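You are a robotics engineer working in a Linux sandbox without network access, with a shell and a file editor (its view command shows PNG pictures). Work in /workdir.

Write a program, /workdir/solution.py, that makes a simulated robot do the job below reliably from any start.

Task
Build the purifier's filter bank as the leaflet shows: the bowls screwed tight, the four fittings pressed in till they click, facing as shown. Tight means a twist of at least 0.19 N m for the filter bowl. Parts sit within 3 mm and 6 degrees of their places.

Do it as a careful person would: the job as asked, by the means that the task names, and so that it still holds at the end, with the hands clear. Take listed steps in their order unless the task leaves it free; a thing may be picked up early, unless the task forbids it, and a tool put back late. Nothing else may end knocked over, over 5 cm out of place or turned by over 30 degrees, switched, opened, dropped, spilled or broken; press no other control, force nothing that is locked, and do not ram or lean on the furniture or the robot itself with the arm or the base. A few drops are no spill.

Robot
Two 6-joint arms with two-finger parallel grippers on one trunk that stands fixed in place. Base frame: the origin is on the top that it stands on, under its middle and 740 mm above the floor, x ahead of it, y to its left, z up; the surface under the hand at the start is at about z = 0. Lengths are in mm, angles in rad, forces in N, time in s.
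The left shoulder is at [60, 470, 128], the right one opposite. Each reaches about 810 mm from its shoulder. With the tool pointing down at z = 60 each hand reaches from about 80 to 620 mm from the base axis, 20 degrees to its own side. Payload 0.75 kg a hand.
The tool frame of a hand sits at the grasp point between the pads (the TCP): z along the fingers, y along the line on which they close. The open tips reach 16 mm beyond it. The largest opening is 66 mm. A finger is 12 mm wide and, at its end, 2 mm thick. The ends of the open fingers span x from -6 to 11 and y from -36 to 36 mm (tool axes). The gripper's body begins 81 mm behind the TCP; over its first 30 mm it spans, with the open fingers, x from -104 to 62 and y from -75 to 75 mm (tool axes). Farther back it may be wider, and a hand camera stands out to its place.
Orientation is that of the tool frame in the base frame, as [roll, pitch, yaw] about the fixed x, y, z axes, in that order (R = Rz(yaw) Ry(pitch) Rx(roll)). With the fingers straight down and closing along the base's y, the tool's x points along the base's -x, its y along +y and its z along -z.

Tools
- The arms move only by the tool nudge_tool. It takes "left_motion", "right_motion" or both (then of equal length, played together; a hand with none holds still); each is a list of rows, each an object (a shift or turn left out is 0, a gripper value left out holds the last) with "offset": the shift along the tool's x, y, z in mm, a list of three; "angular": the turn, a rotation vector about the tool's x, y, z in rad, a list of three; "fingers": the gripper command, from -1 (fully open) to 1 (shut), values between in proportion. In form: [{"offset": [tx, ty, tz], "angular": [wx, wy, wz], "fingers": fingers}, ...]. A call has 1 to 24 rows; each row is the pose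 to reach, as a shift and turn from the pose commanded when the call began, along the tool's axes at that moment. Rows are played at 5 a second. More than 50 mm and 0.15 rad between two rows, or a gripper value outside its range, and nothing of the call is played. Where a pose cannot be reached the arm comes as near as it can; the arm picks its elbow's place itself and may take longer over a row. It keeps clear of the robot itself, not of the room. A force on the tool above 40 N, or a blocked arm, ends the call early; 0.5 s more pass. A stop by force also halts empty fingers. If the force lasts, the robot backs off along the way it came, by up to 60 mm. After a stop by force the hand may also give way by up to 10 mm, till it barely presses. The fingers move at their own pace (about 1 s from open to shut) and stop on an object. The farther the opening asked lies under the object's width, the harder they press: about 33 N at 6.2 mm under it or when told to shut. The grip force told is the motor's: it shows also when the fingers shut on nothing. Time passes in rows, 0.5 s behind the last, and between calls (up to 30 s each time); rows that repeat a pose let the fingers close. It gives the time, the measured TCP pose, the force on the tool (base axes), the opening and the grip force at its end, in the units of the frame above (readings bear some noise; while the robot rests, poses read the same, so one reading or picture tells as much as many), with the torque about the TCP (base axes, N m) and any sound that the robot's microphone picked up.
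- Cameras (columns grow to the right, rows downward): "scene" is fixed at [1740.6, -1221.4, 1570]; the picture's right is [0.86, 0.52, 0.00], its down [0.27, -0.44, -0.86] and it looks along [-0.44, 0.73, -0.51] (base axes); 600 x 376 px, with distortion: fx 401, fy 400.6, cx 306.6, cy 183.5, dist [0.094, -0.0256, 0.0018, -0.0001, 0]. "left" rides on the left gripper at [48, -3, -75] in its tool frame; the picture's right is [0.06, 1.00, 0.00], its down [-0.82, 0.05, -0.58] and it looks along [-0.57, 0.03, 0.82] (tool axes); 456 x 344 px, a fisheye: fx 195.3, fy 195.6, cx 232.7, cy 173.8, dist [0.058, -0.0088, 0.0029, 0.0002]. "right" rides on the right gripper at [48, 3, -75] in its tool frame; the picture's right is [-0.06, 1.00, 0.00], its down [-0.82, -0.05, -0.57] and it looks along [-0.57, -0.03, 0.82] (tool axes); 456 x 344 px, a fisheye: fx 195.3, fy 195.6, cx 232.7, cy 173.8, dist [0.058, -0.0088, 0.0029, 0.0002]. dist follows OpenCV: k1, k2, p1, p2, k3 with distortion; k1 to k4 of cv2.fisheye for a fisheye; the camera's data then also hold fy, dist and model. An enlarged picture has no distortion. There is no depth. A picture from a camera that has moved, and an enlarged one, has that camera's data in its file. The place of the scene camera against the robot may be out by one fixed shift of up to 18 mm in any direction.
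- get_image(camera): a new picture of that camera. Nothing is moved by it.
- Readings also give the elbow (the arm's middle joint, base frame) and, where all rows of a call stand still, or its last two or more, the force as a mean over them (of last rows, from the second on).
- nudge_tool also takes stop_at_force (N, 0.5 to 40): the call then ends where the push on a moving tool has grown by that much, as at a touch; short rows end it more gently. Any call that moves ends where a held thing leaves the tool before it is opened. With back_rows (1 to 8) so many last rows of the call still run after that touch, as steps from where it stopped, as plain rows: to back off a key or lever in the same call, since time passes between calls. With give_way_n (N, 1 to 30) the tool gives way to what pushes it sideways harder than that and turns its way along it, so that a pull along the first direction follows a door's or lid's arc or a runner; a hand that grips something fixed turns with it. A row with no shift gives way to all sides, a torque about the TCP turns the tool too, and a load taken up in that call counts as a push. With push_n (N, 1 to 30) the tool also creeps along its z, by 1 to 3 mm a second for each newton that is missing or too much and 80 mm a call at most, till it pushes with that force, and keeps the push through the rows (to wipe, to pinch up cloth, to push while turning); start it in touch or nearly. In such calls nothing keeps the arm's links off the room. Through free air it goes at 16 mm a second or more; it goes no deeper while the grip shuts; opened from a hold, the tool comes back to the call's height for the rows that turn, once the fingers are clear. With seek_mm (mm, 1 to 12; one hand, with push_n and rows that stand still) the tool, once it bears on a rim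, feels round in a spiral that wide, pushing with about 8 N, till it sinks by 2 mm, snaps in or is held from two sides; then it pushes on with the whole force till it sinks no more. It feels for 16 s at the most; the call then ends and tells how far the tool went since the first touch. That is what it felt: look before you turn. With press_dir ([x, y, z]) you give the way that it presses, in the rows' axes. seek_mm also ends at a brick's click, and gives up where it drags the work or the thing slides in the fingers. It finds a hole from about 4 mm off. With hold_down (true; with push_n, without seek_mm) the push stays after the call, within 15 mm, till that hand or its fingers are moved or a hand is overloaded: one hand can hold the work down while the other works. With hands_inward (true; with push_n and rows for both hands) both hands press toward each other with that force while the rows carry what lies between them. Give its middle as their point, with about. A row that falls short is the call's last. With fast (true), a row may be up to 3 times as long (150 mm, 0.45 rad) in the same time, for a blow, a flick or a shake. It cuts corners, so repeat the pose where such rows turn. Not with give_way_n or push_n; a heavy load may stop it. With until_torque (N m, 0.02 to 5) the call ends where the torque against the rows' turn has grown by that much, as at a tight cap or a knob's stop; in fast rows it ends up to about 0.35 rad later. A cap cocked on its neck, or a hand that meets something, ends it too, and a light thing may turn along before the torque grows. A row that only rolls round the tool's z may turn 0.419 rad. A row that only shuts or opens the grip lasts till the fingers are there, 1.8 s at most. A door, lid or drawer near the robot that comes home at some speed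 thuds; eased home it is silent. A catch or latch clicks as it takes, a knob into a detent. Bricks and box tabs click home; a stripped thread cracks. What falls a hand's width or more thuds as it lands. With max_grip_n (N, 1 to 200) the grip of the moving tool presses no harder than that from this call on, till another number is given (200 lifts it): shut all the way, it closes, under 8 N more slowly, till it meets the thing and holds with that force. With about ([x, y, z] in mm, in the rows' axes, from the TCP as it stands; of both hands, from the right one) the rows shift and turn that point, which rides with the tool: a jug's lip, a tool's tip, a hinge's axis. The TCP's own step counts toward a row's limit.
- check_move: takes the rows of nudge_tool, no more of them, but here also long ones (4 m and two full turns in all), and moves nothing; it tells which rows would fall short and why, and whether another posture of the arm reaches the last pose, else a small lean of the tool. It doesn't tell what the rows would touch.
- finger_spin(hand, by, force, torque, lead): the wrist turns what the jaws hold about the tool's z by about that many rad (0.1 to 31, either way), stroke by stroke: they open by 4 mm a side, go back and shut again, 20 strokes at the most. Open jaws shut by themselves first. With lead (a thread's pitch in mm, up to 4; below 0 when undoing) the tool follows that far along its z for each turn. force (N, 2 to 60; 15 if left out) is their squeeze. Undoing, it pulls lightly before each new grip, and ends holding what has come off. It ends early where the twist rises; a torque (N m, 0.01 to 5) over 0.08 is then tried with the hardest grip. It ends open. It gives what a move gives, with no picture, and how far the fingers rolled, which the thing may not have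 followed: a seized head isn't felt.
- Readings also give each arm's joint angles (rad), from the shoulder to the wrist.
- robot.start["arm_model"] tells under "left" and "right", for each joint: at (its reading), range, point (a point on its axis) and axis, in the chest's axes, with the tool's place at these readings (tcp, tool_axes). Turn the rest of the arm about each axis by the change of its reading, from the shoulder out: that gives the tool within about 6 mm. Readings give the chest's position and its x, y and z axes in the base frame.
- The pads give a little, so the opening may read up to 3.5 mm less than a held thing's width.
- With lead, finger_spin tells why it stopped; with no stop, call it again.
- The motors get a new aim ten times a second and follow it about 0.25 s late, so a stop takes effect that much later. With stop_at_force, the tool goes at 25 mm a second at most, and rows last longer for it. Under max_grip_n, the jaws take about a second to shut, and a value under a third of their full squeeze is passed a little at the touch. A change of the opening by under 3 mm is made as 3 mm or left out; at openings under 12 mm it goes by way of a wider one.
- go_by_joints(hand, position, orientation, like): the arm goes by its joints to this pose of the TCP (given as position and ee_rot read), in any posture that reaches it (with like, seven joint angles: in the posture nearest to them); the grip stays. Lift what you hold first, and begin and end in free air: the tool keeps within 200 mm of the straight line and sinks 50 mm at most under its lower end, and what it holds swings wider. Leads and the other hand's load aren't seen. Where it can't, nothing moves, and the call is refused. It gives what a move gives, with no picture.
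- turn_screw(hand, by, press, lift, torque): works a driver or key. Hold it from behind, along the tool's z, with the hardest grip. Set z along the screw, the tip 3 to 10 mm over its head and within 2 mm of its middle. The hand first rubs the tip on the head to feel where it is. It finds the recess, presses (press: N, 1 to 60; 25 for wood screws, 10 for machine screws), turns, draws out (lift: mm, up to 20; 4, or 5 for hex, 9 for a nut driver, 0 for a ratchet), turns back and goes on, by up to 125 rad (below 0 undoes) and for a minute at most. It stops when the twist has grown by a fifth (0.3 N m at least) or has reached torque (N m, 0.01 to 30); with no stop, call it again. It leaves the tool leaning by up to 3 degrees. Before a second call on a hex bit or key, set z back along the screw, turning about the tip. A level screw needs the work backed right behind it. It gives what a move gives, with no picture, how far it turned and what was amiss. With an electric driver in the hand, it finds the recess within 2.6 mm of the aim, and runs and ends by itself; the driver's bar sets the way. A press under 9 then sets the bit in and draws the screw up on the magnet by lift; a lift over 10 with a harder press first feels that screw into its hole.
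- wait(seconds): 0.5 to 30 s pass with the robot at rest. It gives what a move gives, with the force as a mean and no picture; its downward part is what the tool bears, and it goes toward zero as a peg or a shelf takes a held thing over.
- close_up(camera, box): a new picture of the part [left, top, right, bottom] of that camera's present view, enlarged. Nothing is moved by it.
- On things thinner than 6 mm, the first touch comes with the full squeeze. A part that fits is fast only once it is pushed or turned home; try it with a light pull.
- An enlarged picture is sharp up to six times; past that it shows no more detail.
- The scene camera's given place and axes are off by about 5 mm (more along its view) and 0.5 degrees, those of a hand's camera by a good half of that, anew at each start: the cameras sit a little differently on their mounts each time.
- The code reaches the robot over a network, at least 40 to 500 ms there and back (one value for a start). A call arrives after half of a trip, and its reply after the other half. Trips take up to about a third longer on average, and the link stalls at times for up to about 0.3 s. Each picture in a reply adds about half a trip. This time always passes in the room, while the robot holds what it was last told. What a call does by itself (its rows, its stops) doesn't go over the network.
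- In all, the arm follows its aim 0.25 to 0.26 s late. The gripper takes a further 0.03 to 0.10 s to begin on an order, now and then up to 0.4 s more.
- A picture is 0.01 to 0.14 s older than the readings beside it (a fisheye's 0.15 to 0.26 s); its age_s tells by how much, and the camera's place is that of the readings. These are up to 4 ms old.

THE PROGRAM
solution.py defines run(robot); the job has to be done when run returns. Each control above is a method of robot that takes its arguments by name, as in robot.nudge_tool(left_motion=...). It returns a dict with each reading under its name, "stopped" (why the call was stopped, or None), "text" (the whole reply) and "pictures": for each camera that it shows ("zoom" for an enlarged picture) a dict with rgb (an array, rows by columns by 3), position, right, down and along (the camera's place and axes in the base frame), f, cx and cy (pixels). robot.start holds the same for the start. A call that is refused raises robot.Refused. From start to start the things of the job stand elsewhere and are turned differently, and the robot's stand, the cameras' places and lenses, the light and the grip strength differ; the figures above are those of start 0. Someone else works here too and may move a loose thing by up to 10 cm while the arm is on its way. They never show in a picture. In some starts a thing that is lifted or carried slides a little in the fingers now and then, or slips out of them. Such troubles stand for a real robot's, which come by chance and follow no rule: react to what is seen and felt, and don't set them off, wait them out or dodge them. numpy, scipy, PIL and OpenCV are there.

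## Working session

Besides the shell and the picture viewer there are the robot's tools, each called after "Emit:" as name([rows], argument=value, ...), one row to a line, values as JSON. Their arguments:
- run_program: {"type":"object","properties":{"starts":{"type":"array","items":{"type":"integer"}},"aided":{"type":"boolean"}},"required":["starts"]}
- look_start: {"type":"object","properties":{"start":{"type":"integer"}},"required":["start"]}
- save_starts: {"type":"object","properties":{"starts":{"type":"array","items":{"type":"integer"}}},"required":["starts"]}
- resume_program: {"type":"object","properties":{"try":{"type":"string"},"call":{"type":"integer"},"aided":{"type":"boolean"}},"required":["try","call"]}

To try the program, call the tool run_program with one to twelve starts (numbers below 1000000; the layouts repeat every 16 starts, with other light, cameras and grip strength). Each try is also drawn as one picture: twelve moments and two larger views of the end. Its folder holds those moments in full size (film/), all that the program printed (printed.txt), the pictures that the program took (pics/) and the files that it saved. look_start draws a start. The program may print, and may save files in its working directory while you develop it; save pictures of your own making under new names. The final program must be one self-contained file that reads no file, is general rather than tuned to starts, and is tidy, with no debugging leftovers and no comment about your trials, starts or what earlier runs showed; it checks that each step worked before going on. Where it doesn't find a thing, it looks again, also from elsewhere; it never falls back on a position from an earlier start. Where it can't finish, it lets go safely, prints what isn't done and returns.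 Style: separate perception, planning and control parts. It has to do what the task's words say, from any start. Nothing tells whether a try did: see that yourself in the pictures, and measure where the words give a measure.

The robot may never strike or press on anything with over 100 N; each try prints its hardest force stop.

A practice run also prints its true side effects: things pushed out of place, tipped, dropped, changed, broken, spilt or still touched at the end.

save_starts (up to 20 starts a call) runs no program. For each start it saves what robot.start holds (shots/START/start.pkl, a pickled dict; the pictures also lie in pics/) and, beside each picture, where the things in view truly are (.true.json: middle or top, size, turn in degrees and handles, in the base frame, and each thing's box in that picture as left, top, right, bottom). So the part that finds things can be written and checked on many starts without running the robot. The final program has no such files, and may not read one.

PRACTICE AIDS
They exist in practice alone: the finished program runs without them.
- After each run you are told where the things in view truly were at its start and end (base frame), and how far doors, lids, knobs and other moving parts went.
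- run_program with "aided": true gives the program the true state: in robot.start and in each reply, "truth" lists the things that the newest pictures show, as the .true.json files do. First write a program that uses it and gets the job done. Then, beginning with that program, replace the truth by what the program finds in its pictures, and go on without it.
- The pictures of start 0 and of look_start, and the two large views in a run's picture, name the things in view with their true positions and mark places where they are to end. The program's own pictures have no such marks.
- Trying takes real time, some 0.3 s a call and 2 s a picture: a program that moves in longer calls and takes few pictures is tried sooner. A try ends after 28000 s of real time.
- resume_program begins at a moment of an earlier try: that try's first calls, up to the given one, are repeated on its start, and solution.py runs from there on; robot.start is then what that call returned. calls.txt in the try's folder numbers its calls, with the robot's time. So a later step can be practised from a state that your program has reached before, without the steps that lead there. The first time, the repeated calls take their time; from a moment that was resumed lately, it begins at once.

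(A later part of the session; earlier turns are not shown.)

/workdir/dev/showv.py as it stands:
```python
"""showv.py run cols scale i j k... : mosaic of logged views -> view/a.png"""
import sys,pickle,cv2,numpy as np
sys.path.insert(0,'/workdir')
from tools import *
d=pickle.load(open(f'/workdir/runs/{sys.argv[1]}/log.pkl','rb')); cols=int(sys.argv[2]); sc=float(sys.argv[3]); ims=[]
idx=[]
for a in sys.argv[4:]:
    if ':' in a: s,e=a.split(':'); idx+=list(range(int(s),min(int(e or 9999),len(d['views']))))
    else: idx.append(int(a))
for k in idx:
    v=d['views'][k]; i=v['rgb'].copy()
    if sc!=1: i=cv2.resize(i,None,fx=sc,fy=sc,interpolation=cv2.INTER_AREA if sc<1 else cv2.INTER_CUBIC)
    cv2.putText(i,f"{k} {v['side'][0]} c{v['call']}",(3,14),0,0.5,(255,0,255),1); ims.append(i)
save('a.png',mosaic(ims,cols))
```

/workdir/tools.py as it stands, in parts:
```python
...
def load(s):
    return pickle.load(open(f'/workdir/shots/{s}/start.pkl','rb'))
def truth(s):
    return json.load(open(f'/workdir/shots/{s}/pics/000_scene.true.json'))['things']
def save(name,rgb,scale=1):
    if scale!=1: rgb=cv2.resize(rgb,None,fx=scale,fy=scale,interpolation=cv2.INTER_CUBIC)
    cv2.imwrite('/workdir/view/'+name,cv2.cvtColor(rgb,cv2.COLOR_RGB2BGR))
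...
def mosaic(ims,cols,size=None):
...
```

Emit:
run_program(starts=[0,1,2,3,5,6,7,9,11,13,14,15], aided=true)

```text
start 0: the program ran to its end; ended at 100 s after 74 calls; force stops 0; side effects: none; picture: runs/012_start0/film.png
truly, at the start (base frame, mm): filter head middle [419.0, -38.0, 24.0], turned 91.0 degrees; core tube middle [366.0, 185.0, 52.0], turned 92.0 degrees; rubber seal middle [446.0, 188.0, 9.0], turned 92.0 degrees; sediment cartridge middle [472.0, -255.0, 44.0], turned 90.0 degrees; end cap middle [550.0, -415.0, 11.0], turned 90.0 degrees; core tube middle [363.0, 265.0, 52.0], turned 92.0 degrees; rubber seal middle [443.0, 268.0, 9.0], turned 92.0 degrees; carbon cartridge middle [472.0, -415.0, 44.0], turned 90.0 degrees; end cap middle [550.0, -335.0, 11.0], turned 90.0 degrees; core tube middle [361.0, 345.0, 52.0], turned 92.0 degrees; rubber seal middle [441.0, 348.0, 9.0], turned 92.0 degrees; mineral cartridge middle [472.0, -335.0, 44.0], turned 90.0 degrees; end cap middle [550.0, -255.0, 11.0], turned 90.0 degrees; filter bowl middle [398.0, -527.0, 28.0], turned 58.0 degrees; filter bowl middle [385.0, -335.0, 60.0], turned 90.0 degrees; filter bowl middle [385.0, -255.0, 60.0], turned 90.0 degrees
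truly, at the end (base frame, mm): filter head middle [419.0, -38.0, 24.0], turned 91.0 degrees; core tube middle [366.0, 185.0, 52.0], turned 92.0 degrees; rubber seal middle [446.0, 188.0, 9.0], turned 92.0 degrees; sediment cartridge middle [472.0, -255.0, 44.0], turned 90.0 degrees; end cap middle [550.0, -415.0, 11.0], turned 90.0 degrees; core tube middle [363.0, 265.0, 52.0], turned 92.0 degrees; rubber seal middle [443.0, 268.0, 9.0], turned 92.0 degrees; carbon cartridge middle [472.0, -415.0, 44.0], turned 90.0 degrees; end cap middle [550.0, -335.0, 11.0], turned 90.0 degrees; core tube middle [361.0, 345.0, 52.0], turned 92.0 degrees; rubber seal middle [441.0, 348.0, 9.0], turned 92.0 degrees; mineral cartridge middle [472.0, -335.0, 44.0], turned 90.0 degrees; end cap middle [550.0, -255.0, 11.0], turned 90.0 degrees; filter bowl middle [398.0, -527.0, 28.0], turned 58.0 degrees; filter bowl middle [385.0, -335.0, 60.0], turned 90.0 degrees; filter bowl middle [385.0, -255.0, 60.0], turned 90.0 degrees

start 1: the program ran to its end; ended at 79 s after 53 calls; force stops 0; side effects: none; picture: runs/012_start1/film.png
truly, at the start (base frame, mm): filter head middle [511.0, 25.0, 24.0], turned 94.0 degrees; core tube middle [404.0, 249.0, 52.0], turned 89.0 degrees; rubber seal middle [484.0, 248.0, 9.0], turned 89.0 degrees; sediment cartridge middle [518.0, -207.0, 44.0], turned 89.0 degrees; end cap middle [594.0, -368.0, 11.0], turned 89.0 degrees; core tube middle [406.0, 329.0, 52.0], turned 89.0 degrees; carbon cartridge middle [516.0, -367.0, 44.0], turned 89.0 degrees; end cap middle [595.0, -288.0, 11.0], turned 89.0 degrees; core tube middle [408.0, 409.0, 52.0], turned 89.0 degrees; mineral cartridge middle [517.0, -287.0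, 44.0], turned 89.0 degrees; end cap middle [596.0, -208.0, 11.0], turned 89.0 degrees; filter bowl middle [542.0, -488.0, 28.0], turned 48.0 degrees; filter bowl middle [430.0, -286.0, 60.0], turned 89.0 degrees; filter bowl middle [431.0, -206.0, 60.0], turned 89.0 degrees; inlet elbow middle [573.0, 403.0, 25.0], turned 89.0 degrees; outlet elbow middle [571.0, 298.0, 25.0], turned 89.0 degrees
truly, at the end (base frame, mm): filter head middle [511.0, 25.0, 24.0], turned 94.0 degrees; core tube middle [404.0, 249.0, 52.0], turned 89.0 degrees; rubber seal middle [484.0, 248.0, 9.0], turned 89.0 degrees; sediment cartridge middle [518.0, -207.0, 44.0], turned 89.0 degrees; end cap middle [594.0, -368.0, 11.0], turned 89.0 degrees; core tube middle [406.0, 329.0, 52.0], turned 89.0 degrees; rubber seal middle [486.0, 328.0, 9.0], turned 89.0 degrees; carbon cartridge middle [516.0, -367.0, 44.0], turned 89.0 degrees; end cap middle [595.0, -288.0, 11.0], turned 89.0 degrees; core tube middle [408.0, 409.0, 52.0], turned 89.0 degrees; rubber seal middle [488.0, 408.0, 9.0], turned 89.0 degrees; mineral cartridge middle [517.0, -287.0, 44.0], turned 89.0 degrees; end cap middle [596.0, -208.0, 11.0], turned 89.0 degrees; filter bowl middle [542.0, -488.0, 28.0], turned 48.0 degrees; filter bowl middle [430.0, -286.0, 60.0], turned 89.0 degrees; filter bowl middle [431.0, -206.0, 60.0], turned 89.0 degrees

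start 2: the program ran to its end; ended at 88 s after 53 calls; force stops 0; side effects: none; picture: runs/012_start2/film.png
truly, at the start (base frame, mm): filter head middle [524.0, 23.0, 24.0], turned 89.0 degrees; core tube middle [409.0, 269.0, 52.0], turned 83.0 degrees; rubber seal middle [489.0, 259.0, 9.0], turned 83.0 degrees; sediment cartridge middle [522.0, -205.0, 44.0], turned 90.0 degrees; end cap middle [600.0, -365.0, 11.0], turned 90.0 degrees; core tube middle [419.0, 349.0, 52.0], turned 83.0 degrees; rubber seal middle [498.0, 339.0, 9.0], turned 83.0 degrees; carbon cartridge middle [522.0, -365.0, 44.0], turned 90.0 degrees; end cap middle [600.0, -285.0, 11.0], turned 90.0 degrees; core tube middle [429.0, 428.0, 52.0], turned 83.0 degrees; rubber seal middle [508.0, 418.0, 9.0], turned 83.0 degrees; mineral cartridge middle [522.0, -285.0, 44.0], turned 90.0 degrees; end cap middle [600.0, -205.0, 11.0], turned 90.0 degrees; filter bowl middle [435.0, -365.0, 60.0], turned 90.0 degrees; filter bowl middle [435.0, -285.0, 60.0], turned 90.0 degrees; filter bowl middle [435.0, -205.0, 60.0], turned 90.0 degrees
truly, at the end (base frame, mm): filter head middle [524.0, 23.0, 24.0], turned 89.0 degrees; core tube middle [409.0, 269.0, 52.0], turned 83.0 degrees; rubber seal middle [489.0, 259.0, 9.0], turned 83.0 degrees; sediment cartridge middle [522.0, -205.0, 44.0], turned 90.0 degrees; end cap middle [600.0, -365.0, 11.0], turned 90.0 degrees; core tube middle [419.0, 349.0, 52.0], turned 83.0 degrees; rubber seal middle [498.0, 339.0, 9.0], turned 83.0 degrees; carbon cartridge middle [522.0, -365.0, 44.0], turned 90.0 degrees; end cap middle [600.0, -285.0, 11.0], turned 90.0 degrees; core tube middle [429.0, 428.0, 52.0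], turned 83.0 degrees; rubber seal middle [508.0, 418.0, 9.0], turned 83.0 degrees; mineral cartridge middle [522.0, -285.0, 44.0], turned 90.0 degrees; end cap middle [600.0, -205.0, 11.0], turned 90.0 degrees; filter bowl middle [435.0, -365.0, 60.0], turned 90.0 degrees; filter bowl middle [435.0, -285.0, 60.0], turned 90.0 degrees; filter bowl middle [435.0, -205.0, 60.0], turned 90.0 degrees

start 3: the program ran to its end; ended at 80 s after 53 calls; force stops 0; side effects: none; picture: runs/012_start3/film.png
truly, at the start (base frame, mm): filter head middle [461.0, -33.0, 24.0], turned 89.0 degrees; core tube middle [417.0, 189.0, 52.0], turned 90.0 degrees; rubber seal middle [497.0, 189.0, 9.0], turned 90.0 degrees; sediment cartridge middle [522.0, -255.0, 44.0], turned 90.0 degrees; end cap middle [600.0, -415.0, 11.0], turned 90.0 degrees; core tube middle [417.0, 269.0, 52.0], turned 90.0 degrees; rubber seal middle [497.0, 269.0, 9.0], turned 90.0 degrees; carbon cartridge middle [522.0, -415.0, 44.0], turned 90.0 degrees; end cap middle [600.0, -335.0, 11.0], turned 90.0 degrees; core tube middle [416.0, 349.0, 52.0], turned 90.0 degrees; mineral cartridge middle [522.0, -335.0, 44.0], turned 90.0 degrees; end cap middle [600.0, -255.0, 11.0], turned 90.0 degrees; filter bowl middle [442.0, -431.0, 60.0], turned 49.0 degrees; filter bowl middle [435.0, -335.0, 60.0], turned 90.0 degrees; filter bowl middle [435.0, -255.0, 60.0], turned 90.0 degrees; inlet elbow middle [581.0, 347.0, 25.0], turned 90.0 degrees
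truly, at the end (base frame, mm): filter head middle [461.0, -33.0, 24.0], turned 89.0 degrees; core tube middle [417.0, 189.0, 52.0], turned 90.0 degrees; rubber seal middle [497.0, 189.0, 9.0], turned 90.0 degrees; sediment cartridge middle [522.0, -255.0, 44.0], turned 90.0 degrees; end cap middle [600.0, -415.0, 11.0], turned 90.0 degrees; core tube middle [417.0, 269.0, 52.0], turned 90.0 degrees; rubber seal middle [497.0, 269.0, 9.0], turned 90.0 degrees; carbon cartridge middle [522.0, -415.0, 44.0], turned 90.0 degrees; end cap middle [600.0, -335.0, 11.0], turned 90.0 degrees; core tube middle [416.0, 349.0, 52.0], turned 90.0 degrees; rubber seal middle [496.0, 349.0, 9.0], turned 90.0 degrees; mineral cartridge middle [522.0, -335.0, 44.0], turned 90.0 degrees; end cap middle [600.0, -255.0, 11.0], turned 90.0 degrees; filter bowl middle [442.0, -431.0, 60.0], turned 49.0 degrees; filter bowl middle [435.0, -335.0, 60.0], turned 90.0 degrees; filter bowl middle [435.0, -255.0, 60.0], turned 90.0 degrees

start 5: the program ran to its end; ended at 86 s after 53 calls; force stops 0; side effects: none; picture: runs/012_start5/film.png
truly, at the start (base frame, mm): filter head middle [461.0, -27.0, 24.0], turned 101.0 degrees; core tube middle [435.0, 218.0, 52.0], turned 86.0 degrees; rubber seal middle [515.0, 212.0, 9.0], turned 86.0 degrees; sediment cartridge middle [522.0, -255.0, 44.0], turned 90.0 degrees; end cap middle [600.0, -415.0, 11.0], turned 90.0 degrees; core tube middle [441.0, 298.0, 52.0], turned 86.0 degrees; rubber seal middle [521.0, 292.0, 9.0], turned 86.0 degrees; carbon cartridge middle [522.0, -415.0, 44.0], turned 90.0 degrees; end cap middle [600.0, -335.0, 11.0], turned 90.0 degrees; core tube middle [447.0, 378.0,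 52.0], turned 86.0 degrees; rubber seal middle [527.0, 372.0, 9.0], turned 86.0 degrees; mineral cartridge middle [522.0, -335.0, 44.0], turned 90.0 degrees; end cap middle [600.0, -255.0, 11.0], turned 90.0 degrees; filter bowl middle [452.0, -431.0, 60.0], turned -104.0 degrees; filter bowl middle [435.0, -335.0, 60.0], turned 90.0 degrees; filter bowl middle [435.0, -255.0, 60.0], turned 90.0 degrees
truly, at the end (base frame, mm): filter head middle [461.0, -27.0, 24.0], turned 101.0 degrees; core tube middle [435.0, 218.0, 52.0], turned 86.0 degrees; rubber seal middle [515.0, 212.0, 9.0], turned 86.0 degrees; sediment cartridge middle [522.0, -255.0, 44.0], turned 90.0 degrees; end cap middle [600.0, -415.0, 11.0], turned 90.0 degrees; core tube middle [441.0, 298.0, 52.0], turned 86.0 degrees; rubber seal middle [521.0, 292.0, 9.0], turned 86.0 degrees; carbon cartridge middle [522.0, -415.0, 44.0], turned 90.0 degrees; end cap middle [600.0, -335.0, 11.0], turned 90.0 degrees; core tube middle [447.0, 378.0, 52.0], turned 86.0 degrees; rubber seal middle [527.0, 372.0, 9.0], turned 86.0 degrees; mineral cartridge middle [522.0, -335.0, 44.0], turned 90.0 degrees; end cap middle [600.0, -255.0, 11.0], turned 90.0 degrees; filter bowl middle [452.0, -431.0, 60.0], turned -104.0 degrees; filter bowl middle [435.0, -335.0, 60.0], turned 90.0 degrees; filter bowl middle [435.0, -255.0, 60.0], turned 90.0 degrees

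start 6: the program ran to its end; ended at 80 s after 53 calls; force stops 0; side effects: none; picture: runs/012_start6/film.png
truly, at the start (base frame, mm): filter head middle [485.0, 16.0, 24.0], turned 84.0 degrees; core tube middle [424.0, 267.0, 52.0], turned 83.0 degrees; rubber seal middle [503.0, 257.0, 9.0], turned 83.0 degrees; sediment cartridge middle [505.0, -220.0, 44.0], turned 91.0 degrees; end cap middle [585.0, -379.0, 11.0], turned 91.0 degrees; core tube middle [433.0, 346.0, 52.0], turned 83.0 degrees; rubber seal middle [513.0, 337.0, 9.0], turned 83.0 degrees; carbon cartridge middle [507.0, -380.0, 44.0], turned 91.0 degrees; end cap middle [584.0, -299.0, 11.0], turned 91.0 degrees; core tube middle [443.0, 426.0, 52.0], turned 83.0 degrees; mineral cartridge middle [506.0, -300.0, 44.0], turned 91.0 degrees; end cap middle [582.0, -219.0, 11.0], turned 91.0 degrees; filter bowl middle [421.0, -382.0, 60.0], turned 91.0 degrees; filter bowl middle [419.0, -302.0, 60.0], turned 91.0 degrees; filter bowl middle [418.0, -222.0, 60.0], turned 91.0 degrees; pressure gauge middle [601.0, 356.0, 37.0], turned 83.0 degrees
truly, at the end (base frame, mm): filter head middle [485.0, 16.0, 24.0], turned 84.0 degrees; core tube middle [424.0, 267.0, 52.0], turned 83.0 degrees; rubber seal middle [503.0, 257.0, 9.0], turned 83.0 degrees; sediment cartridge middle [505.0, -220.0, 44.0], turned 91.0 degrees; end cap middle [585.0, -379.0, 11.0], turned 91.0 degrees; core tube middle [433.0, 346.0, 52.0], turned 83.0 degrees; rubber seal middle [513.0, 337.0, 9.0], turned 83.0 degrees; carbon cartridge middle [507.0, -380.0, 44.0], turned 91.0 degrees; end cap middle [584.0, -299.0, 11.0], turned 91.0 degrees; core tube middle [443.0, 426.0,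 52.0], turned 83.0 degrees; rubber seal middle [523.0, 416.0, 9.0], turned 83.0 degrees; mineral cartridge middle [506.0, -300.0, 44.0], turned 91.0 degrees; end cap middle [582.0, -219.0, 11.0], turned 91.0 degrees; filter bowl middle [421.0, -382.0, 60.0], turned 91.0 degrees; filter bowl middle [419.0, -302.0, 60.0], turned 91.0 degrees; filter bowl middle [418.0, -222.0, 60.0], turned 91.0 degrees

start 7: the program ran to its end; ended at 96 s after 53 calls; force stops 0; side effects: none; picture: runs/012_start7/film.png
truly, at the start (base frame, mm): filter head middle [501.0, 13.0, 24.0], turned 95.0 degrees; core tube middle [440.0, 251.0, 52.0], turned 92.0 degrees; sediment cartridge middle [522.0, -205.0, 44.0], turned 90.0 degrees; end cap middle [600.0, -365.0, 11.0], turned 90.0 degrees; core tube middle [437.0, 331.0, 52.0], turned 92.0 degrees; carbon cartridge middle [522.0, -365.0, 44.0], turned 90.0 degrees; end cap middle [600.0, -285.0, 11.0], turned 90.0 degrees; core tube middle [433.0, 410.0, 52.0], turned 92.0 degrees; rubber seal middle [513.0, 414.0, 9.0], turned 92.0 degrees; mineral cartridge middle [522.0, -285.0, 44.0], turned 90.0 degrees; end cap middle [600.0, -205.0, 11.0], turned 90.0 degrees; filter bowl middle [378.0, -523.0, 28.0], turned -110.0 degrees; filter bowl middle [435.0, -285.0, 60.0], turned 90.0 degrees; filter bowl middle [435.0, -205.0, 60.0], turned 90.0 degrees; inlet elbow middle [598.0, 415.0, 25.0], turned 92.0 degrees; outlet elbow middle [603.0, 310.0, 25.0], turned 92.0 degrees
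truly, at the end (base frame, mm): filter head middle [501.0, 13.0, 24.0], turned 95.0 degrees; core tube middle [440.0, 251.0, 52.0], turned 92.0 degrees; rubber seal middle [520.0, 254.0, 9.0], turned 92.0 degrees; sediment cartridge middle [522.0, -205.0, 44.0], turned 90.0 degrees; end cap middle [600.0, -365.0, 11.0], turned 90.0 degrees; core tube middle [437.0, 331.0, 52.0], turned 92.0 degrees; rubber seal middle [516.0, 334.0, 9.0], turned 92.0 degrees; carbon cartridge middle [522.0, -365.0, 44.0], turned 90.0 degrees; end cap middle [600.0, -285.0, 11.0], turned 90.0 degrees; core tube middle [433.0, 410.0, 52.0], turned 92.0 degrees; rubber seal middle [513.0, 414.0, 9.0], turned 92.0 degrees; mineral cartridge middle [522.0, -285.0, 44.0], turned 90.0 degrees; end cap middle [600.0, -205.0, 11.0], turned 90.0 degrees; filter bowl middle [378.0, -523.0, 28.0], turned -110.0 degrees; filter bowl middle [435.0, -285.0, 60.0], turned 90.0 degrees; filter bowl middle [435.0, -205.0, 60.0], turned 90.0 degrees

start 9: the program ran to its end; ended at 105 s after 53 calls; force stops 0; side effects: none; picture: runs/012_start9/film.png
truly, at the start (base frame, mm): filter head middle [534.0, 19.0, 24.0], turned 94.0 degrees; core tube middle [454.0, 252.0, 52.0], turned 93.0 degrees; rubber seal middle [534.0, 256.0, 9.0], turned 93.0 degrees; sediment cartridge middle [522.0, -205.0, 44.0], turned 90.0 degrees; end cap middle [600.0, -365.0, 11.0], turned 90.0 degrees; core tube middle [450.0, 332.0, 52.0], turned 93.0 degrees; rubber seal middle [530.0, 336.0, 9.0], turned 93.0 degrees; carbon cartridge middle [522.0, -365.0, 44.0], turned 90.0 degrees; end cap middle [600.0, -285.0, 11.0], turned 90.0 degrees; core tube middle [447.0, 412.0,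 52.0], turned 93.0 degrees; mineral cartridge middle [522.0, -285.0, 44.0], turned 90.0 degrees; end cap middle [600.0, -205.0, 11.0], turned 90.0 degrees; filter bowl middle [482.0, -506.0, 28.0], turned -176.0 degrees; filter bowl middle [435.0, -285.0, 60.0], turned 90.0 degrees; filter bowl middle [435.0, -205.0, 60.0], turned 90.0 degrees; outlet elbow middle [616.0, 312.0, 25.0], turned 93.0 degrees
truly, at the end (base frame, mm): filter head middle [534.0, 19.0, 24.0], turned 94.0 degrees; core tube middle [454.0, 252.0, 52.0], turned 93.0 degrees; rubber seal middle [534.0, 256.0, 9.0], turned 93.0 degrees; sediment cartridge middle [522.0, -205.0, 44.0], turned 90.0 degrees; end cap middle [600.0, -365.0, 11.0], turned 90.0 degrees; core tube middle [450.0, 332.0, 52.0], turned 93.0 degrees; rubber seal middle [530.0, 336.0, 9.0], turned 93.0 degrees; carbon cartridge middle [522.0, -365.0, 44.0], turned 90.0 degrees; end cap middle [600.0, -285.0, 11.0], turned 90.0 degrees; core tube middle [447.0, 412.0, 52.0], turned 93.0 degrees; rubber seal middle [526.0, 415.0, 9.0], turned 93.0 degrees; mineral cartridge middle [522.0, -285.0, 44.0], turned 90.0 degrees; end cap middle [600.0, -205.0, 11.0], turned 90.0 degrees; filter bowl middle [482.0, -506.0, 28.0], turned -176.0 degrees; filter bowl middle [435.0, -285.0, 60.0], turned 90.0 degrees; filter bowl middle [435.0, -205.0, 60.0], turned 90.0 degrees

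start 11: the program ran to its end; ended at 85 s after 53 calls; force stops 0; side effects: none; picture: runs/012_start11/film.png
truly, at the start (base frame, mm): filter head middle [454.0, 20.0, 24.0], turned 88.0 degrees; core tube middle [364.0, 262.0, 52.0], turned 85.0 degrees; rubber seal middle [443.0, 255.0, 9.0], turned 85.0 degrees; sediment cartridge middle [472.0, -205.0, 44.0], turned 90.0 degrees; end cap middle [550.0, -365.0, 11.0], turned 90.0 degrees; core tube middle [370.0, 341.0, 52.0], turned 85.0 degrees; rubber seal middle [450.0, 335.0, 9.0], turned 85.0 degrees; carbon cartridge middle [472.0, -365.0, 44.0], turned 90.0 degrees; end cap middle [550.0, -285.0, 11.0], turned 90.0 degrees; core tube middle [376.0, 421.0, 52.0], turned 85.0 degrees; rubber seal middle [456.0, 415.0, 9.0], turned 85.0 degrees; mineral cartridge middle [472.0, -285.0, 44.0], turned 90.0 degrees; end cap middle [550.0, -205.0, 11.0], turned 90.0 degrees; filter bowl middle [425.0, -488.0, 28.0], turned -179.0 degrees; filter bowl middle [385.0, -285.0, 60.0], turned 90.0 degrees; filter bowl middle [385.0, -205.0, 60.0], turned 90.0 degrees
truly, at the end (base frame, mm): filter head middle [454.0, 20.0, 24.0], turned 88.0 degrees; core tube middle [364.0, 262.0, 52.0], turned 85.0 degrees; rubber seal middle [443.0, 255.0, 9.0], turned 85.0 degrees; sediment cartridge middle [472.0, -205.0, 44.0], turned 90.0 degrees; end cap middle [550.0, -365.0, 11.0], turned 90.0 degrees; core tube middle [370.0, 341.0, 52.0], turned 85.0 degrees; rubber seal middle [450.0, 335.0, 9.0], turned 85.0 degrees; carbon cartridge middle [472.0, -365.0, 44.0], turned 90.0 degrees; end cap middle [550.0, -285.0, 11.0], turned 90.0 degrees; core tube middle [376.0, 421.0,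 52.0], turned 85.0 degrees; rubber seal middle [456.0, 415.0, 9.0], turned 85.0 degrees; mineral cartridge middle [472.0, -285.0, 44.0], turned 90.0 degrees; end cap middle [550.0, -205.0, 11.0], turned 90.0 degrees; filter bowl middle [425.0, -488.0, 28.0], turned -179.0 degrees; filter bowl middle [385.0, -285.0, 60.0], turned 90.0 degrees; filter bowl middle [385.0, -205.0, 60.0], turned 90.0 degrees

start 13: the program ran to its end; ended at 80 s after 53 calls; force stops 0; side effects: none; picture: runs/012_start13/film.png
truly, at the start (base frame, mm): filter head middle [513.0, 20.0, 24.0], turned 80.0 degrees; core tube middle [439.0, 260.0, 52.0], turned 85.0 degrees; rubber seal middle [519.0, 253.0, 9.0], turned 85.0 degrees; sediment cartridge middle [522.0, -205.0, 44.0], turned 90.0 degrees; end cap middle [600.0, -365.0, 11.0], turned 90.0 degrees; core tube middle [446.0, 340.0, 52.0], turned 85.0 degrees; carbon cartridge middle [522.0, -365.0, 44.0], turned 90.0 degrees; end cap middle [600.0, -285.0, 11.0], turned 90.0 degrees; core tube middle [454.0, 420.0, 52.0], turned 85.0 degrees; mineral cartridge middle [522.0, -285.0, 44.0], turned 90.0 degrees; end cap middle [600.0, -205.0, 11.0], turned 90.0 degrees; filter bowl middle [458.0, -458.0, 28.0], turned 179.0 degrees; filter bowl middle [435.0, -285.0, 60.0], turned 90.0 degrees; filter bowl middle [435.0, -205.0, 60.0], turned 90.0 degrees; outlet elbow middle [608.0, 298.0, 25.0], turned 85.0 degrees; pressure gauge middle [613.0, 355.0, 37.0], turned 85.0 degrees
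truly, at the end (base frame, mm): filter head middle [513.0, 20.0, 24.0], turned 80.0 degrees; core tube middle [439.0, 260.0, 52.0], turned 85.0 degrees; rubber seal middle [519.0, 253.0, 9.0], turned 85.0 degrees; sediment cartridge middle [522.0, -205.0, 44.0], turned 90.0 degrees; end cap middle [600.0, -365.0, 11.0], turned 90.0 degrees; core tube middle [446.0, 340.0, 52.0], turned 85.0 degrees; rubber seal middle [526.0, 333.0, 9.0], turned 85.0 degrees; carbon cartridge middle [522.0, -365.0, 44.0], turned 90.0 degrees; end cap middle [600.0, -285.0, 11.0], turned 90.0 degrees; core tube middle [454.0, 420.0, 52.0], turned 85.0 degrees; rubber seal middle [533.0, 412.0, 9.0], turned 85.0 degrees; mineral cartridge middle [522.0, -285.0, 44.0], turned 90.0 degrees; end cap middle [600.0, -205.0, 11.0], turned 90.0 degrees; filter bowl middle [458.0, -458.0, 28.0], turned 179.0 degrees; filter bowl middle [435.0, -285.0, 60.0], turned 90.0 degrees; filter bowl middle [435.0, -205.0, 60.0], turned 90.0 degrees

start 14: the program ran to its end; ended at 84 s after 53 calls; force stops 0; side effects: none; picture: runs/012_start14/film.png
truly, at the start (base frame, mm): filter head middle [404.0, -28.0, 24.0], turned 92.0 degrees; core tube middle [359.0, 208.0, 52.0], turned 89.0 degrees; rubber seal middle [439.0, 206.0, 9.0], turned 89.0 degrees; sediment cartridge middle [472.0, -255.0, 44.0], turned 90.0 degrees; end cap middle [550.0, -415.0, 11.0], turned 90.0 degrees; core tube middle [360.0, 288.0, 52.0], turned 89.0 degrees; rubber seal middle [440.0, 286.0, 9.0], turned 89.0 degrees; carbon cartridge middle [472.0, -415.0, 44.0], turned 90.0 degrees; end cap middle [550.0, -335.0, 11.0], turned 90.0 degrees; core tube middle [361.0, 368.0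, 52.0], turned 89.0 degrees; rubber seal middle [441.0, 366.0, 9.0], turned 89.0 degrees; mineral cartridge middle [472.0, -335.0, 44.0], turned 90.0 degrees; end cap middle [550.0, -255.0, 11.0], turned 90.0 degrees; filter bowl middle [425.0, -516.0, 28.0], turned -29.0 degrees; filter bowl middle [385.0, -335.0, 60.0], turned 90.0 degrees; filter bowl middle [385.0, -255.0, 60.0], turned 90.0 degrees
truly, at the end (base frame, mm): filter head middle [404.0, -28.0, 24.0], turned 92.0 degrees; core tube middle [359.0, 208.0, 52.0], turned 89.0 degrees; rubber seal middle [439.0, 206.0, 9.0], turned 89.0 degrees; sediment cartridge middle [472.0, -255.0, 44.0], turned 90.0 degrees; end cap middle [550.0, -415.0, 11.0], turned 90.0 degrees; core tube middle [360.0, 288.0, 52.0], turned 89.0 degrees; rubber seal middle [440.0, 286.0, 9.0], turned 89.0 degrees; carbon cartridge middle [472.0, -415.0, 44.0], turned 90.0 degrees; end cap middle [550.0, -335.0, 11.0], turned 90.0 degrees; core tube middle [361.0, 368.0, 52.0], turned 89.0 degrees; rubber seal middle [441.0, 366.0, 9.0], turned 89.0 degrees; mineral cartridge middle [472.0, -335.0, 44.0], turned 90.0 degrees; end cap middle [550.0, -255.0, 11.0], turned 90.0 degrees; filter bowl middle [425.0, -516.0, 28.0], turned -29.0 degrees; filter bowl middle [385.0, -335.0, 60.0], turned 90.0 degrees; filter bowl middle [385.0, -255.0, 60.0], turned 90.0 degrees

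start 15: the program ran to its end; ended at 78 s after 53 calls; force stops 0; side effects: none; picture: runs/012_start15/film.png
truly, at the start (base frame, mm): filter head middle [443.0, 27.0, 24.0], turned 93.0 degrees; core tube middle [440.0, 261.0, 52.0], turned 93.0 degrees; rubber seal middle [520.0, 265.0, 9.0], turned 93.0 degrees; sediment cartridge middle [511.0, -227.0, 44.0], turned 92.0 degrees; end cap middle [593.0, -384.0, 11.0], turned 92.0 degrees; core tube middle [435.0, 341.0, 52.0], turned 93.0 degrees; rubber seal middle [515.0, 345.0, 9.0], turned 93.0 degrees; carbon cartridge middle [515.0, -387.0, 44.0], turned 92.0 degrees; end cap middle [591.0, -304.0, 11.0], turned 92.0 degrees; core tube middle [430.0, 420.0, 52.0], turned 93.0 degrees; rubber seal middle [510.0, 425.0, 9.0], turned 93.0 degrees; mineral cartridge middle [513.0, -307.0, 44.0], turned 92.0 degrees; end cap middle [589.0, -224.0, 11.0], turned 92.0 degrees; filter bowl middle [447.0, -482.0, 28.0], turned -135.0 degrees; filter bowl middle [426.0, -309.0, 60.0], turned 92.0 degrees; filter bowl middle [424.0, -229.0, 60.0], turned 92.0 degrees
truly, at the end (base frame, mm): filter head middle [443.0, 27.0, 24.0], turned 93.0 degrees; core tube middle [440.0, 261.0, 52.0], turned 93.0 degrees; rubber seal middle [520.0, 265.0, 9.0], turned 93.0 degrees; sediment cartridge middle [511.0, -227.0, 44.0], turned 92.0 degrees; end cap middle [593.0, -384.0, 11.0], turned 92.0 degrees; core tube middle [435.0, 341.0, 52.0], turned 93.0 degrees; rubber seal middle [515.0, 345.0, 9.0], turned 93.0 degrees; carbon cartridge middle [515.0, -387.0, 44.0], turned 92.0 degrees; end cap middle [591.0, -304.0, 11.0], turned 92.0 degrees; core tube middle [430.0, 420.0,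 52.0], turned 93.0 degrees; rubber seal middle [510.0, 425.0, 9.0], turned 93.0 degrees; mineral cartridge middle [513.0, -307.0, 44.0], turned 92.0 degrees; end cap middle [589.0, -224.0, 11.0], turned 92.0 degrees; filter bowl middle [447.0, -482.0, 28.0], turned -135.0 degrees; filter bowl middle [426.0, -309.0, 60.0], turned 92.0 degrees; filter bowl middle [424.0, -229.0, 60.0], turned 92.0 degrees
```

```bash
cd /workdir; grep -v ' q \[\|search\|TEXT' runs/012_start0/out.txt | cut -c1-300; for s in 0 1 2 3 5 6 7 9 11 13 14 15; do echo -n "$s: "; grep 'right 5' runs/012_start$s/out.txt | sed 's/.*head//' | tr '\n' ' '; grep -c 'not found' runs/012_start$s/out.txt; done; grep TEXT runs/012_start0/out.txt | tail -3 | cut -c1-300;  python3 dev/showv.py 012_start0 4 0.8 12:28
```

```text
[28] left [-1.3   0.46 -0.29  4.55  0.24 -2.64  0.03  0.02] [-0.39 -0.12  4.9 ] [ 0.1  -0.27 -0.07]
[28] right [ 1.15 -0.25 -0.1  -0.74 -2.17 -0.82  0.02  0.01] [ 4.29 -1.15 -3.28] [-0.26  0.05 -0.  ]
[58] 10 every row is in reach
[59] 20 every row is in reach
[60] 30 every row is in reach
[61] 40 every row is in reach
[62] 50 every row is in reach
[63] 60 every row is in reach
[64] 70 every row is in reach
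[65] 80 right hand would fall short: row 1 (row 1: the arm is stretched; short by 4.0 mm and 0.0 rad; no clear posture reaches the last pose from here; it does with the tool turned by [0.175, -0.14, -0.122] rad about the base axes)
[66] 100 right hand would fall short: row 1 (row 1: the arm is stretched; short by 24.0 mm and 0.0 rad; no clear posture reaches the last pose from here; it does with the tool turned by [0.524, 0.0, -0.017] rad about the base axes)
[67] -20 [430.6  -19.82 267.97] [427.02  35.51 260.84] [432.4 -29.3 263.1] [430.   36.7 273.7] [-5.9, -6.1, -4.1]
[69] 0 [431.17  -1.16 268.55] [427.13  35.41 260.92] [433.5 -10.9 263.4] [430.1  36.6 273.8] [-6.2, -5.8, -3.4]
[71] 5 [428.86   2.95 268.69] [427.23  35.21 261.04] [431.3  -6.8 263.5] [430.2  36.4 273.9] [-5.7, -5.7, -2.9]
[73] 10 [430.43  10.34 270.08] [427.33  35.1  261.14] [433.1   0.5 264.7] [430.3  36.3 274. ] [-7.4, -6.1, -4.6]
[74] real time 146 cpu 4 pictures 28
0:  [419.39 -33.07   0.  ] 1.02 [1.07 0.92 0.87 0.81 0.73 1.3  1.58 1.57 0.5  1.27 1.55 1.29] 0
1:  [508.79  21.57   0.  ] 3.71 [0.52 0.72 0.66 0.32 0.63 0.91 0.74 1.04 0.46 1.08 0.77 1.87] 0
2:  [521.27  23.71   0.  ] -0.82 [1.33 1.2  0.47 0.78 0.52 0.59 0.84 1.15 0.82 1.49 0.75 0.72] 0
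3:  [454.91 -38.26   0.  ] -1.76 [0.74 0.49 0.65 0.54 0.76 0.96 0.99 1.69 2.13 1.16 1.64 0.93] 0
5:  [462.11 -27.59   0.  ] 10.62 [0.97 0.32 0.6  0.4  0.48 0.52 0.93 0.41 1.   0.65 0.72 0.37] 0
6:  [483.12  14.85   0.  ] -5.95 [1.4  0.96 0.64 0.56 0.59 0.91 1.55 2.99 0.67 1.45 0.47 1.28] 0
7:  [493.76   8.9    0.  ] 4.46 [1.03 1.04 0.63 0.49 0.69 0.66 0.95 1.45 1.17 1.31 1.   1.35] 0
9:  [537.78  25.54   0.  ] 4.68 [1.4  1.38 0.81 0.71 0.43 0.85 1.35 1.42 0.74 0.86 0.75 1.16] 0
11:  [452.89  14.83   0.  ] -2.73 [1.11 0.85 0.73 0.53 1.04 0.34 1.04 1.06 0.41 0.34 0.38 0.43] 0
13:  [520.78  27.     0.  ] -8.78 [1.26 0.85 1.31 0.78 0.66 1.54 1.45 1.19 1.48 1.4  0.95 1.82] 0
14:  [401.97 -31.64   0.  ] 1.56 [0.7  0.75 0.64 1.18 0.97 0.99 1.11 1.05 0.39 0.75 0.52 0.85] 0
15:  [446.89  24.67   0.  ] 2.97 [1.13 0.8  0.96 0.63 0.66 0.47 1.38 0.73 0.56 1.21 0.64 1.23] 0
[64] TEXT ['every row is in reach']
[65] TEXT ['right hand would fall short: row 1 (row 1: the arm is stretched; short by 4.0 mm and 0.0 rad; no clear posture reaches the last pose from here; it does with the tool turned by [0.175, -0.14, -0.122] rad about the base axes)']
[66] TEXT ['right hand would fall short: row 1 (row 1: the arm is stretched; short by 24.0 mm and 0.0 rad; no clear posture reaches the last pose from here; it does with the tool turned by [0.524, 0.0, -0.017] rad about the base axes)']
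```

View /workdir/view/a.png

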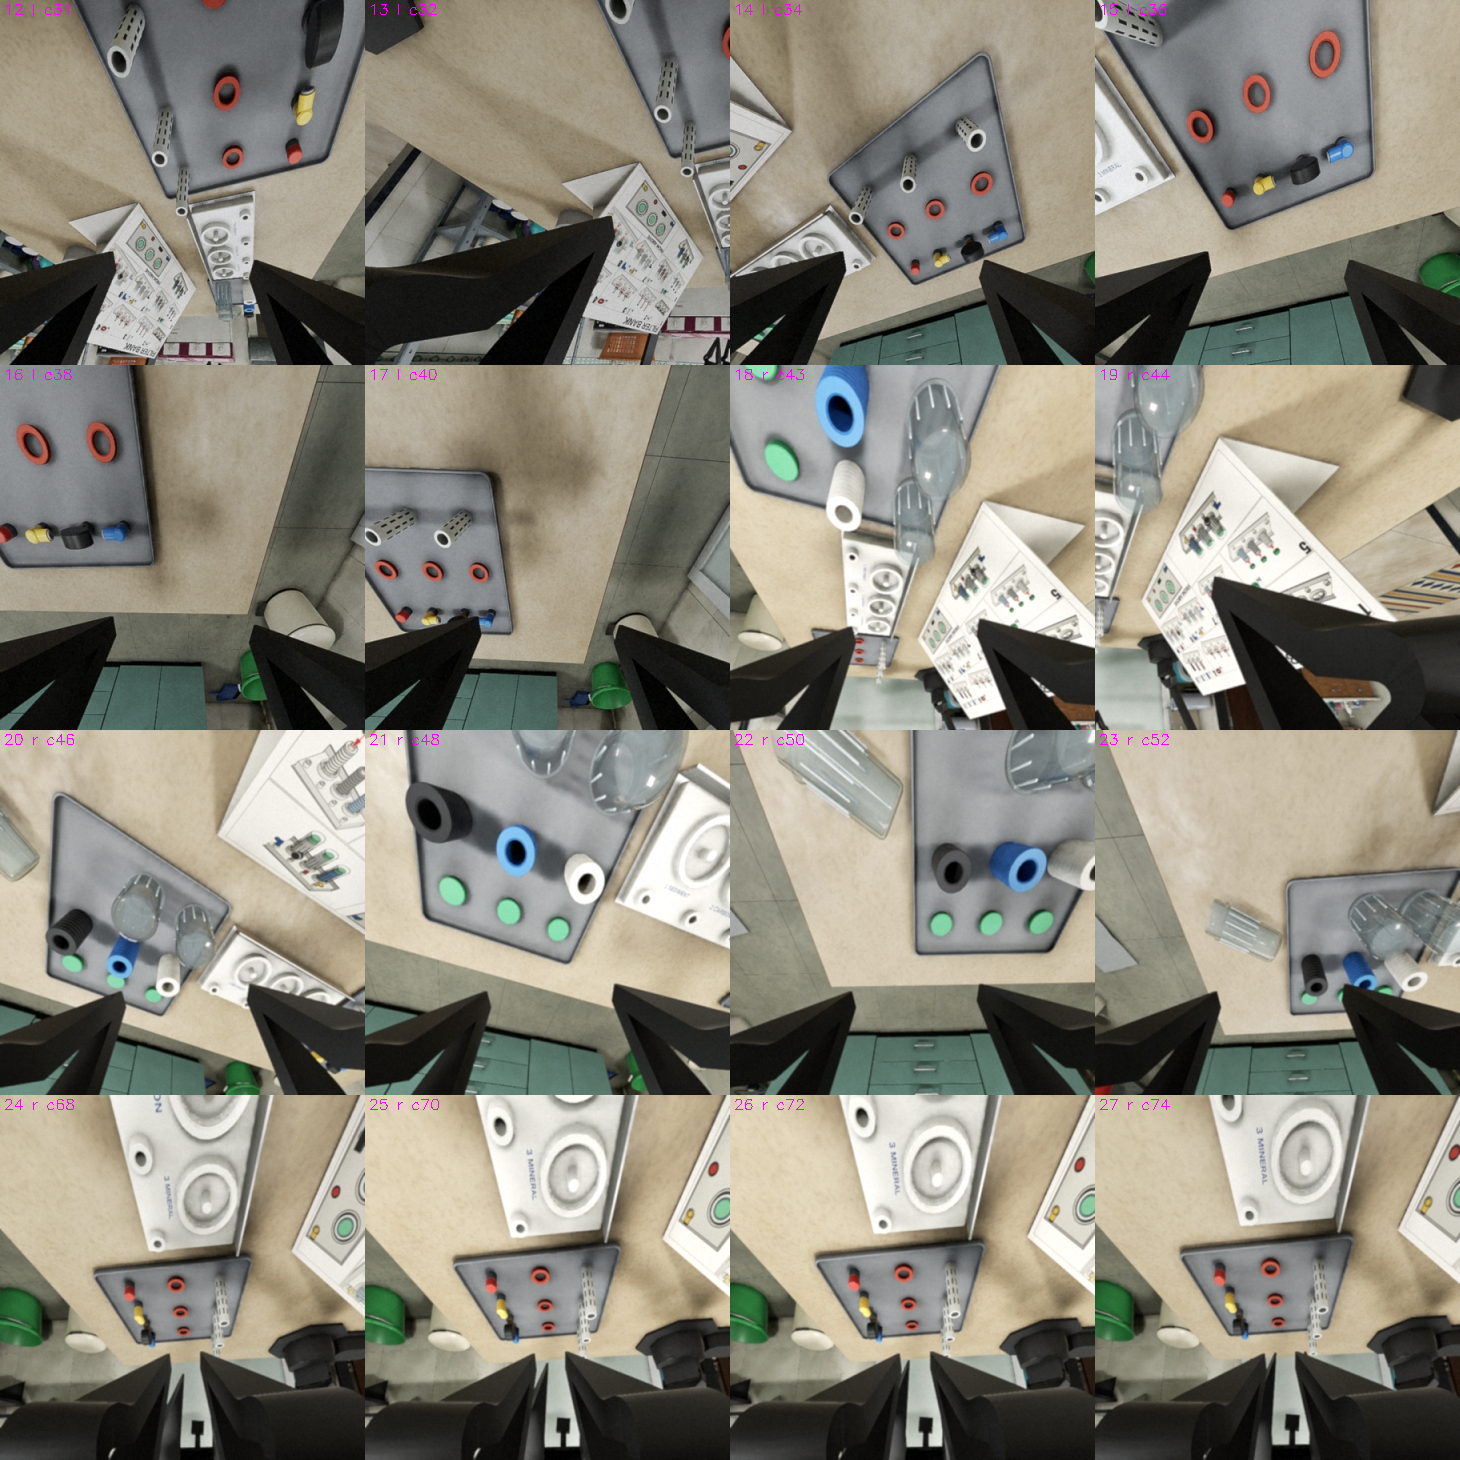

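```bash
cd /workdir
python3 - <<'E'
import sys,pickle; sys.path.insert(0,'.')
from tools import *
ims=[]
for s in (1,2,3,5,6,7,9,11,13,15):
    d=pickle.load(open(f'runs/012_start{s}/log.pkl','rb'))
    for k in (14,15,23): ims.append(d['views'][k]['rgb'][:340])
save('a.png',mosaic(ims,6,(300,224)))
E
```

```text
(no output)
```

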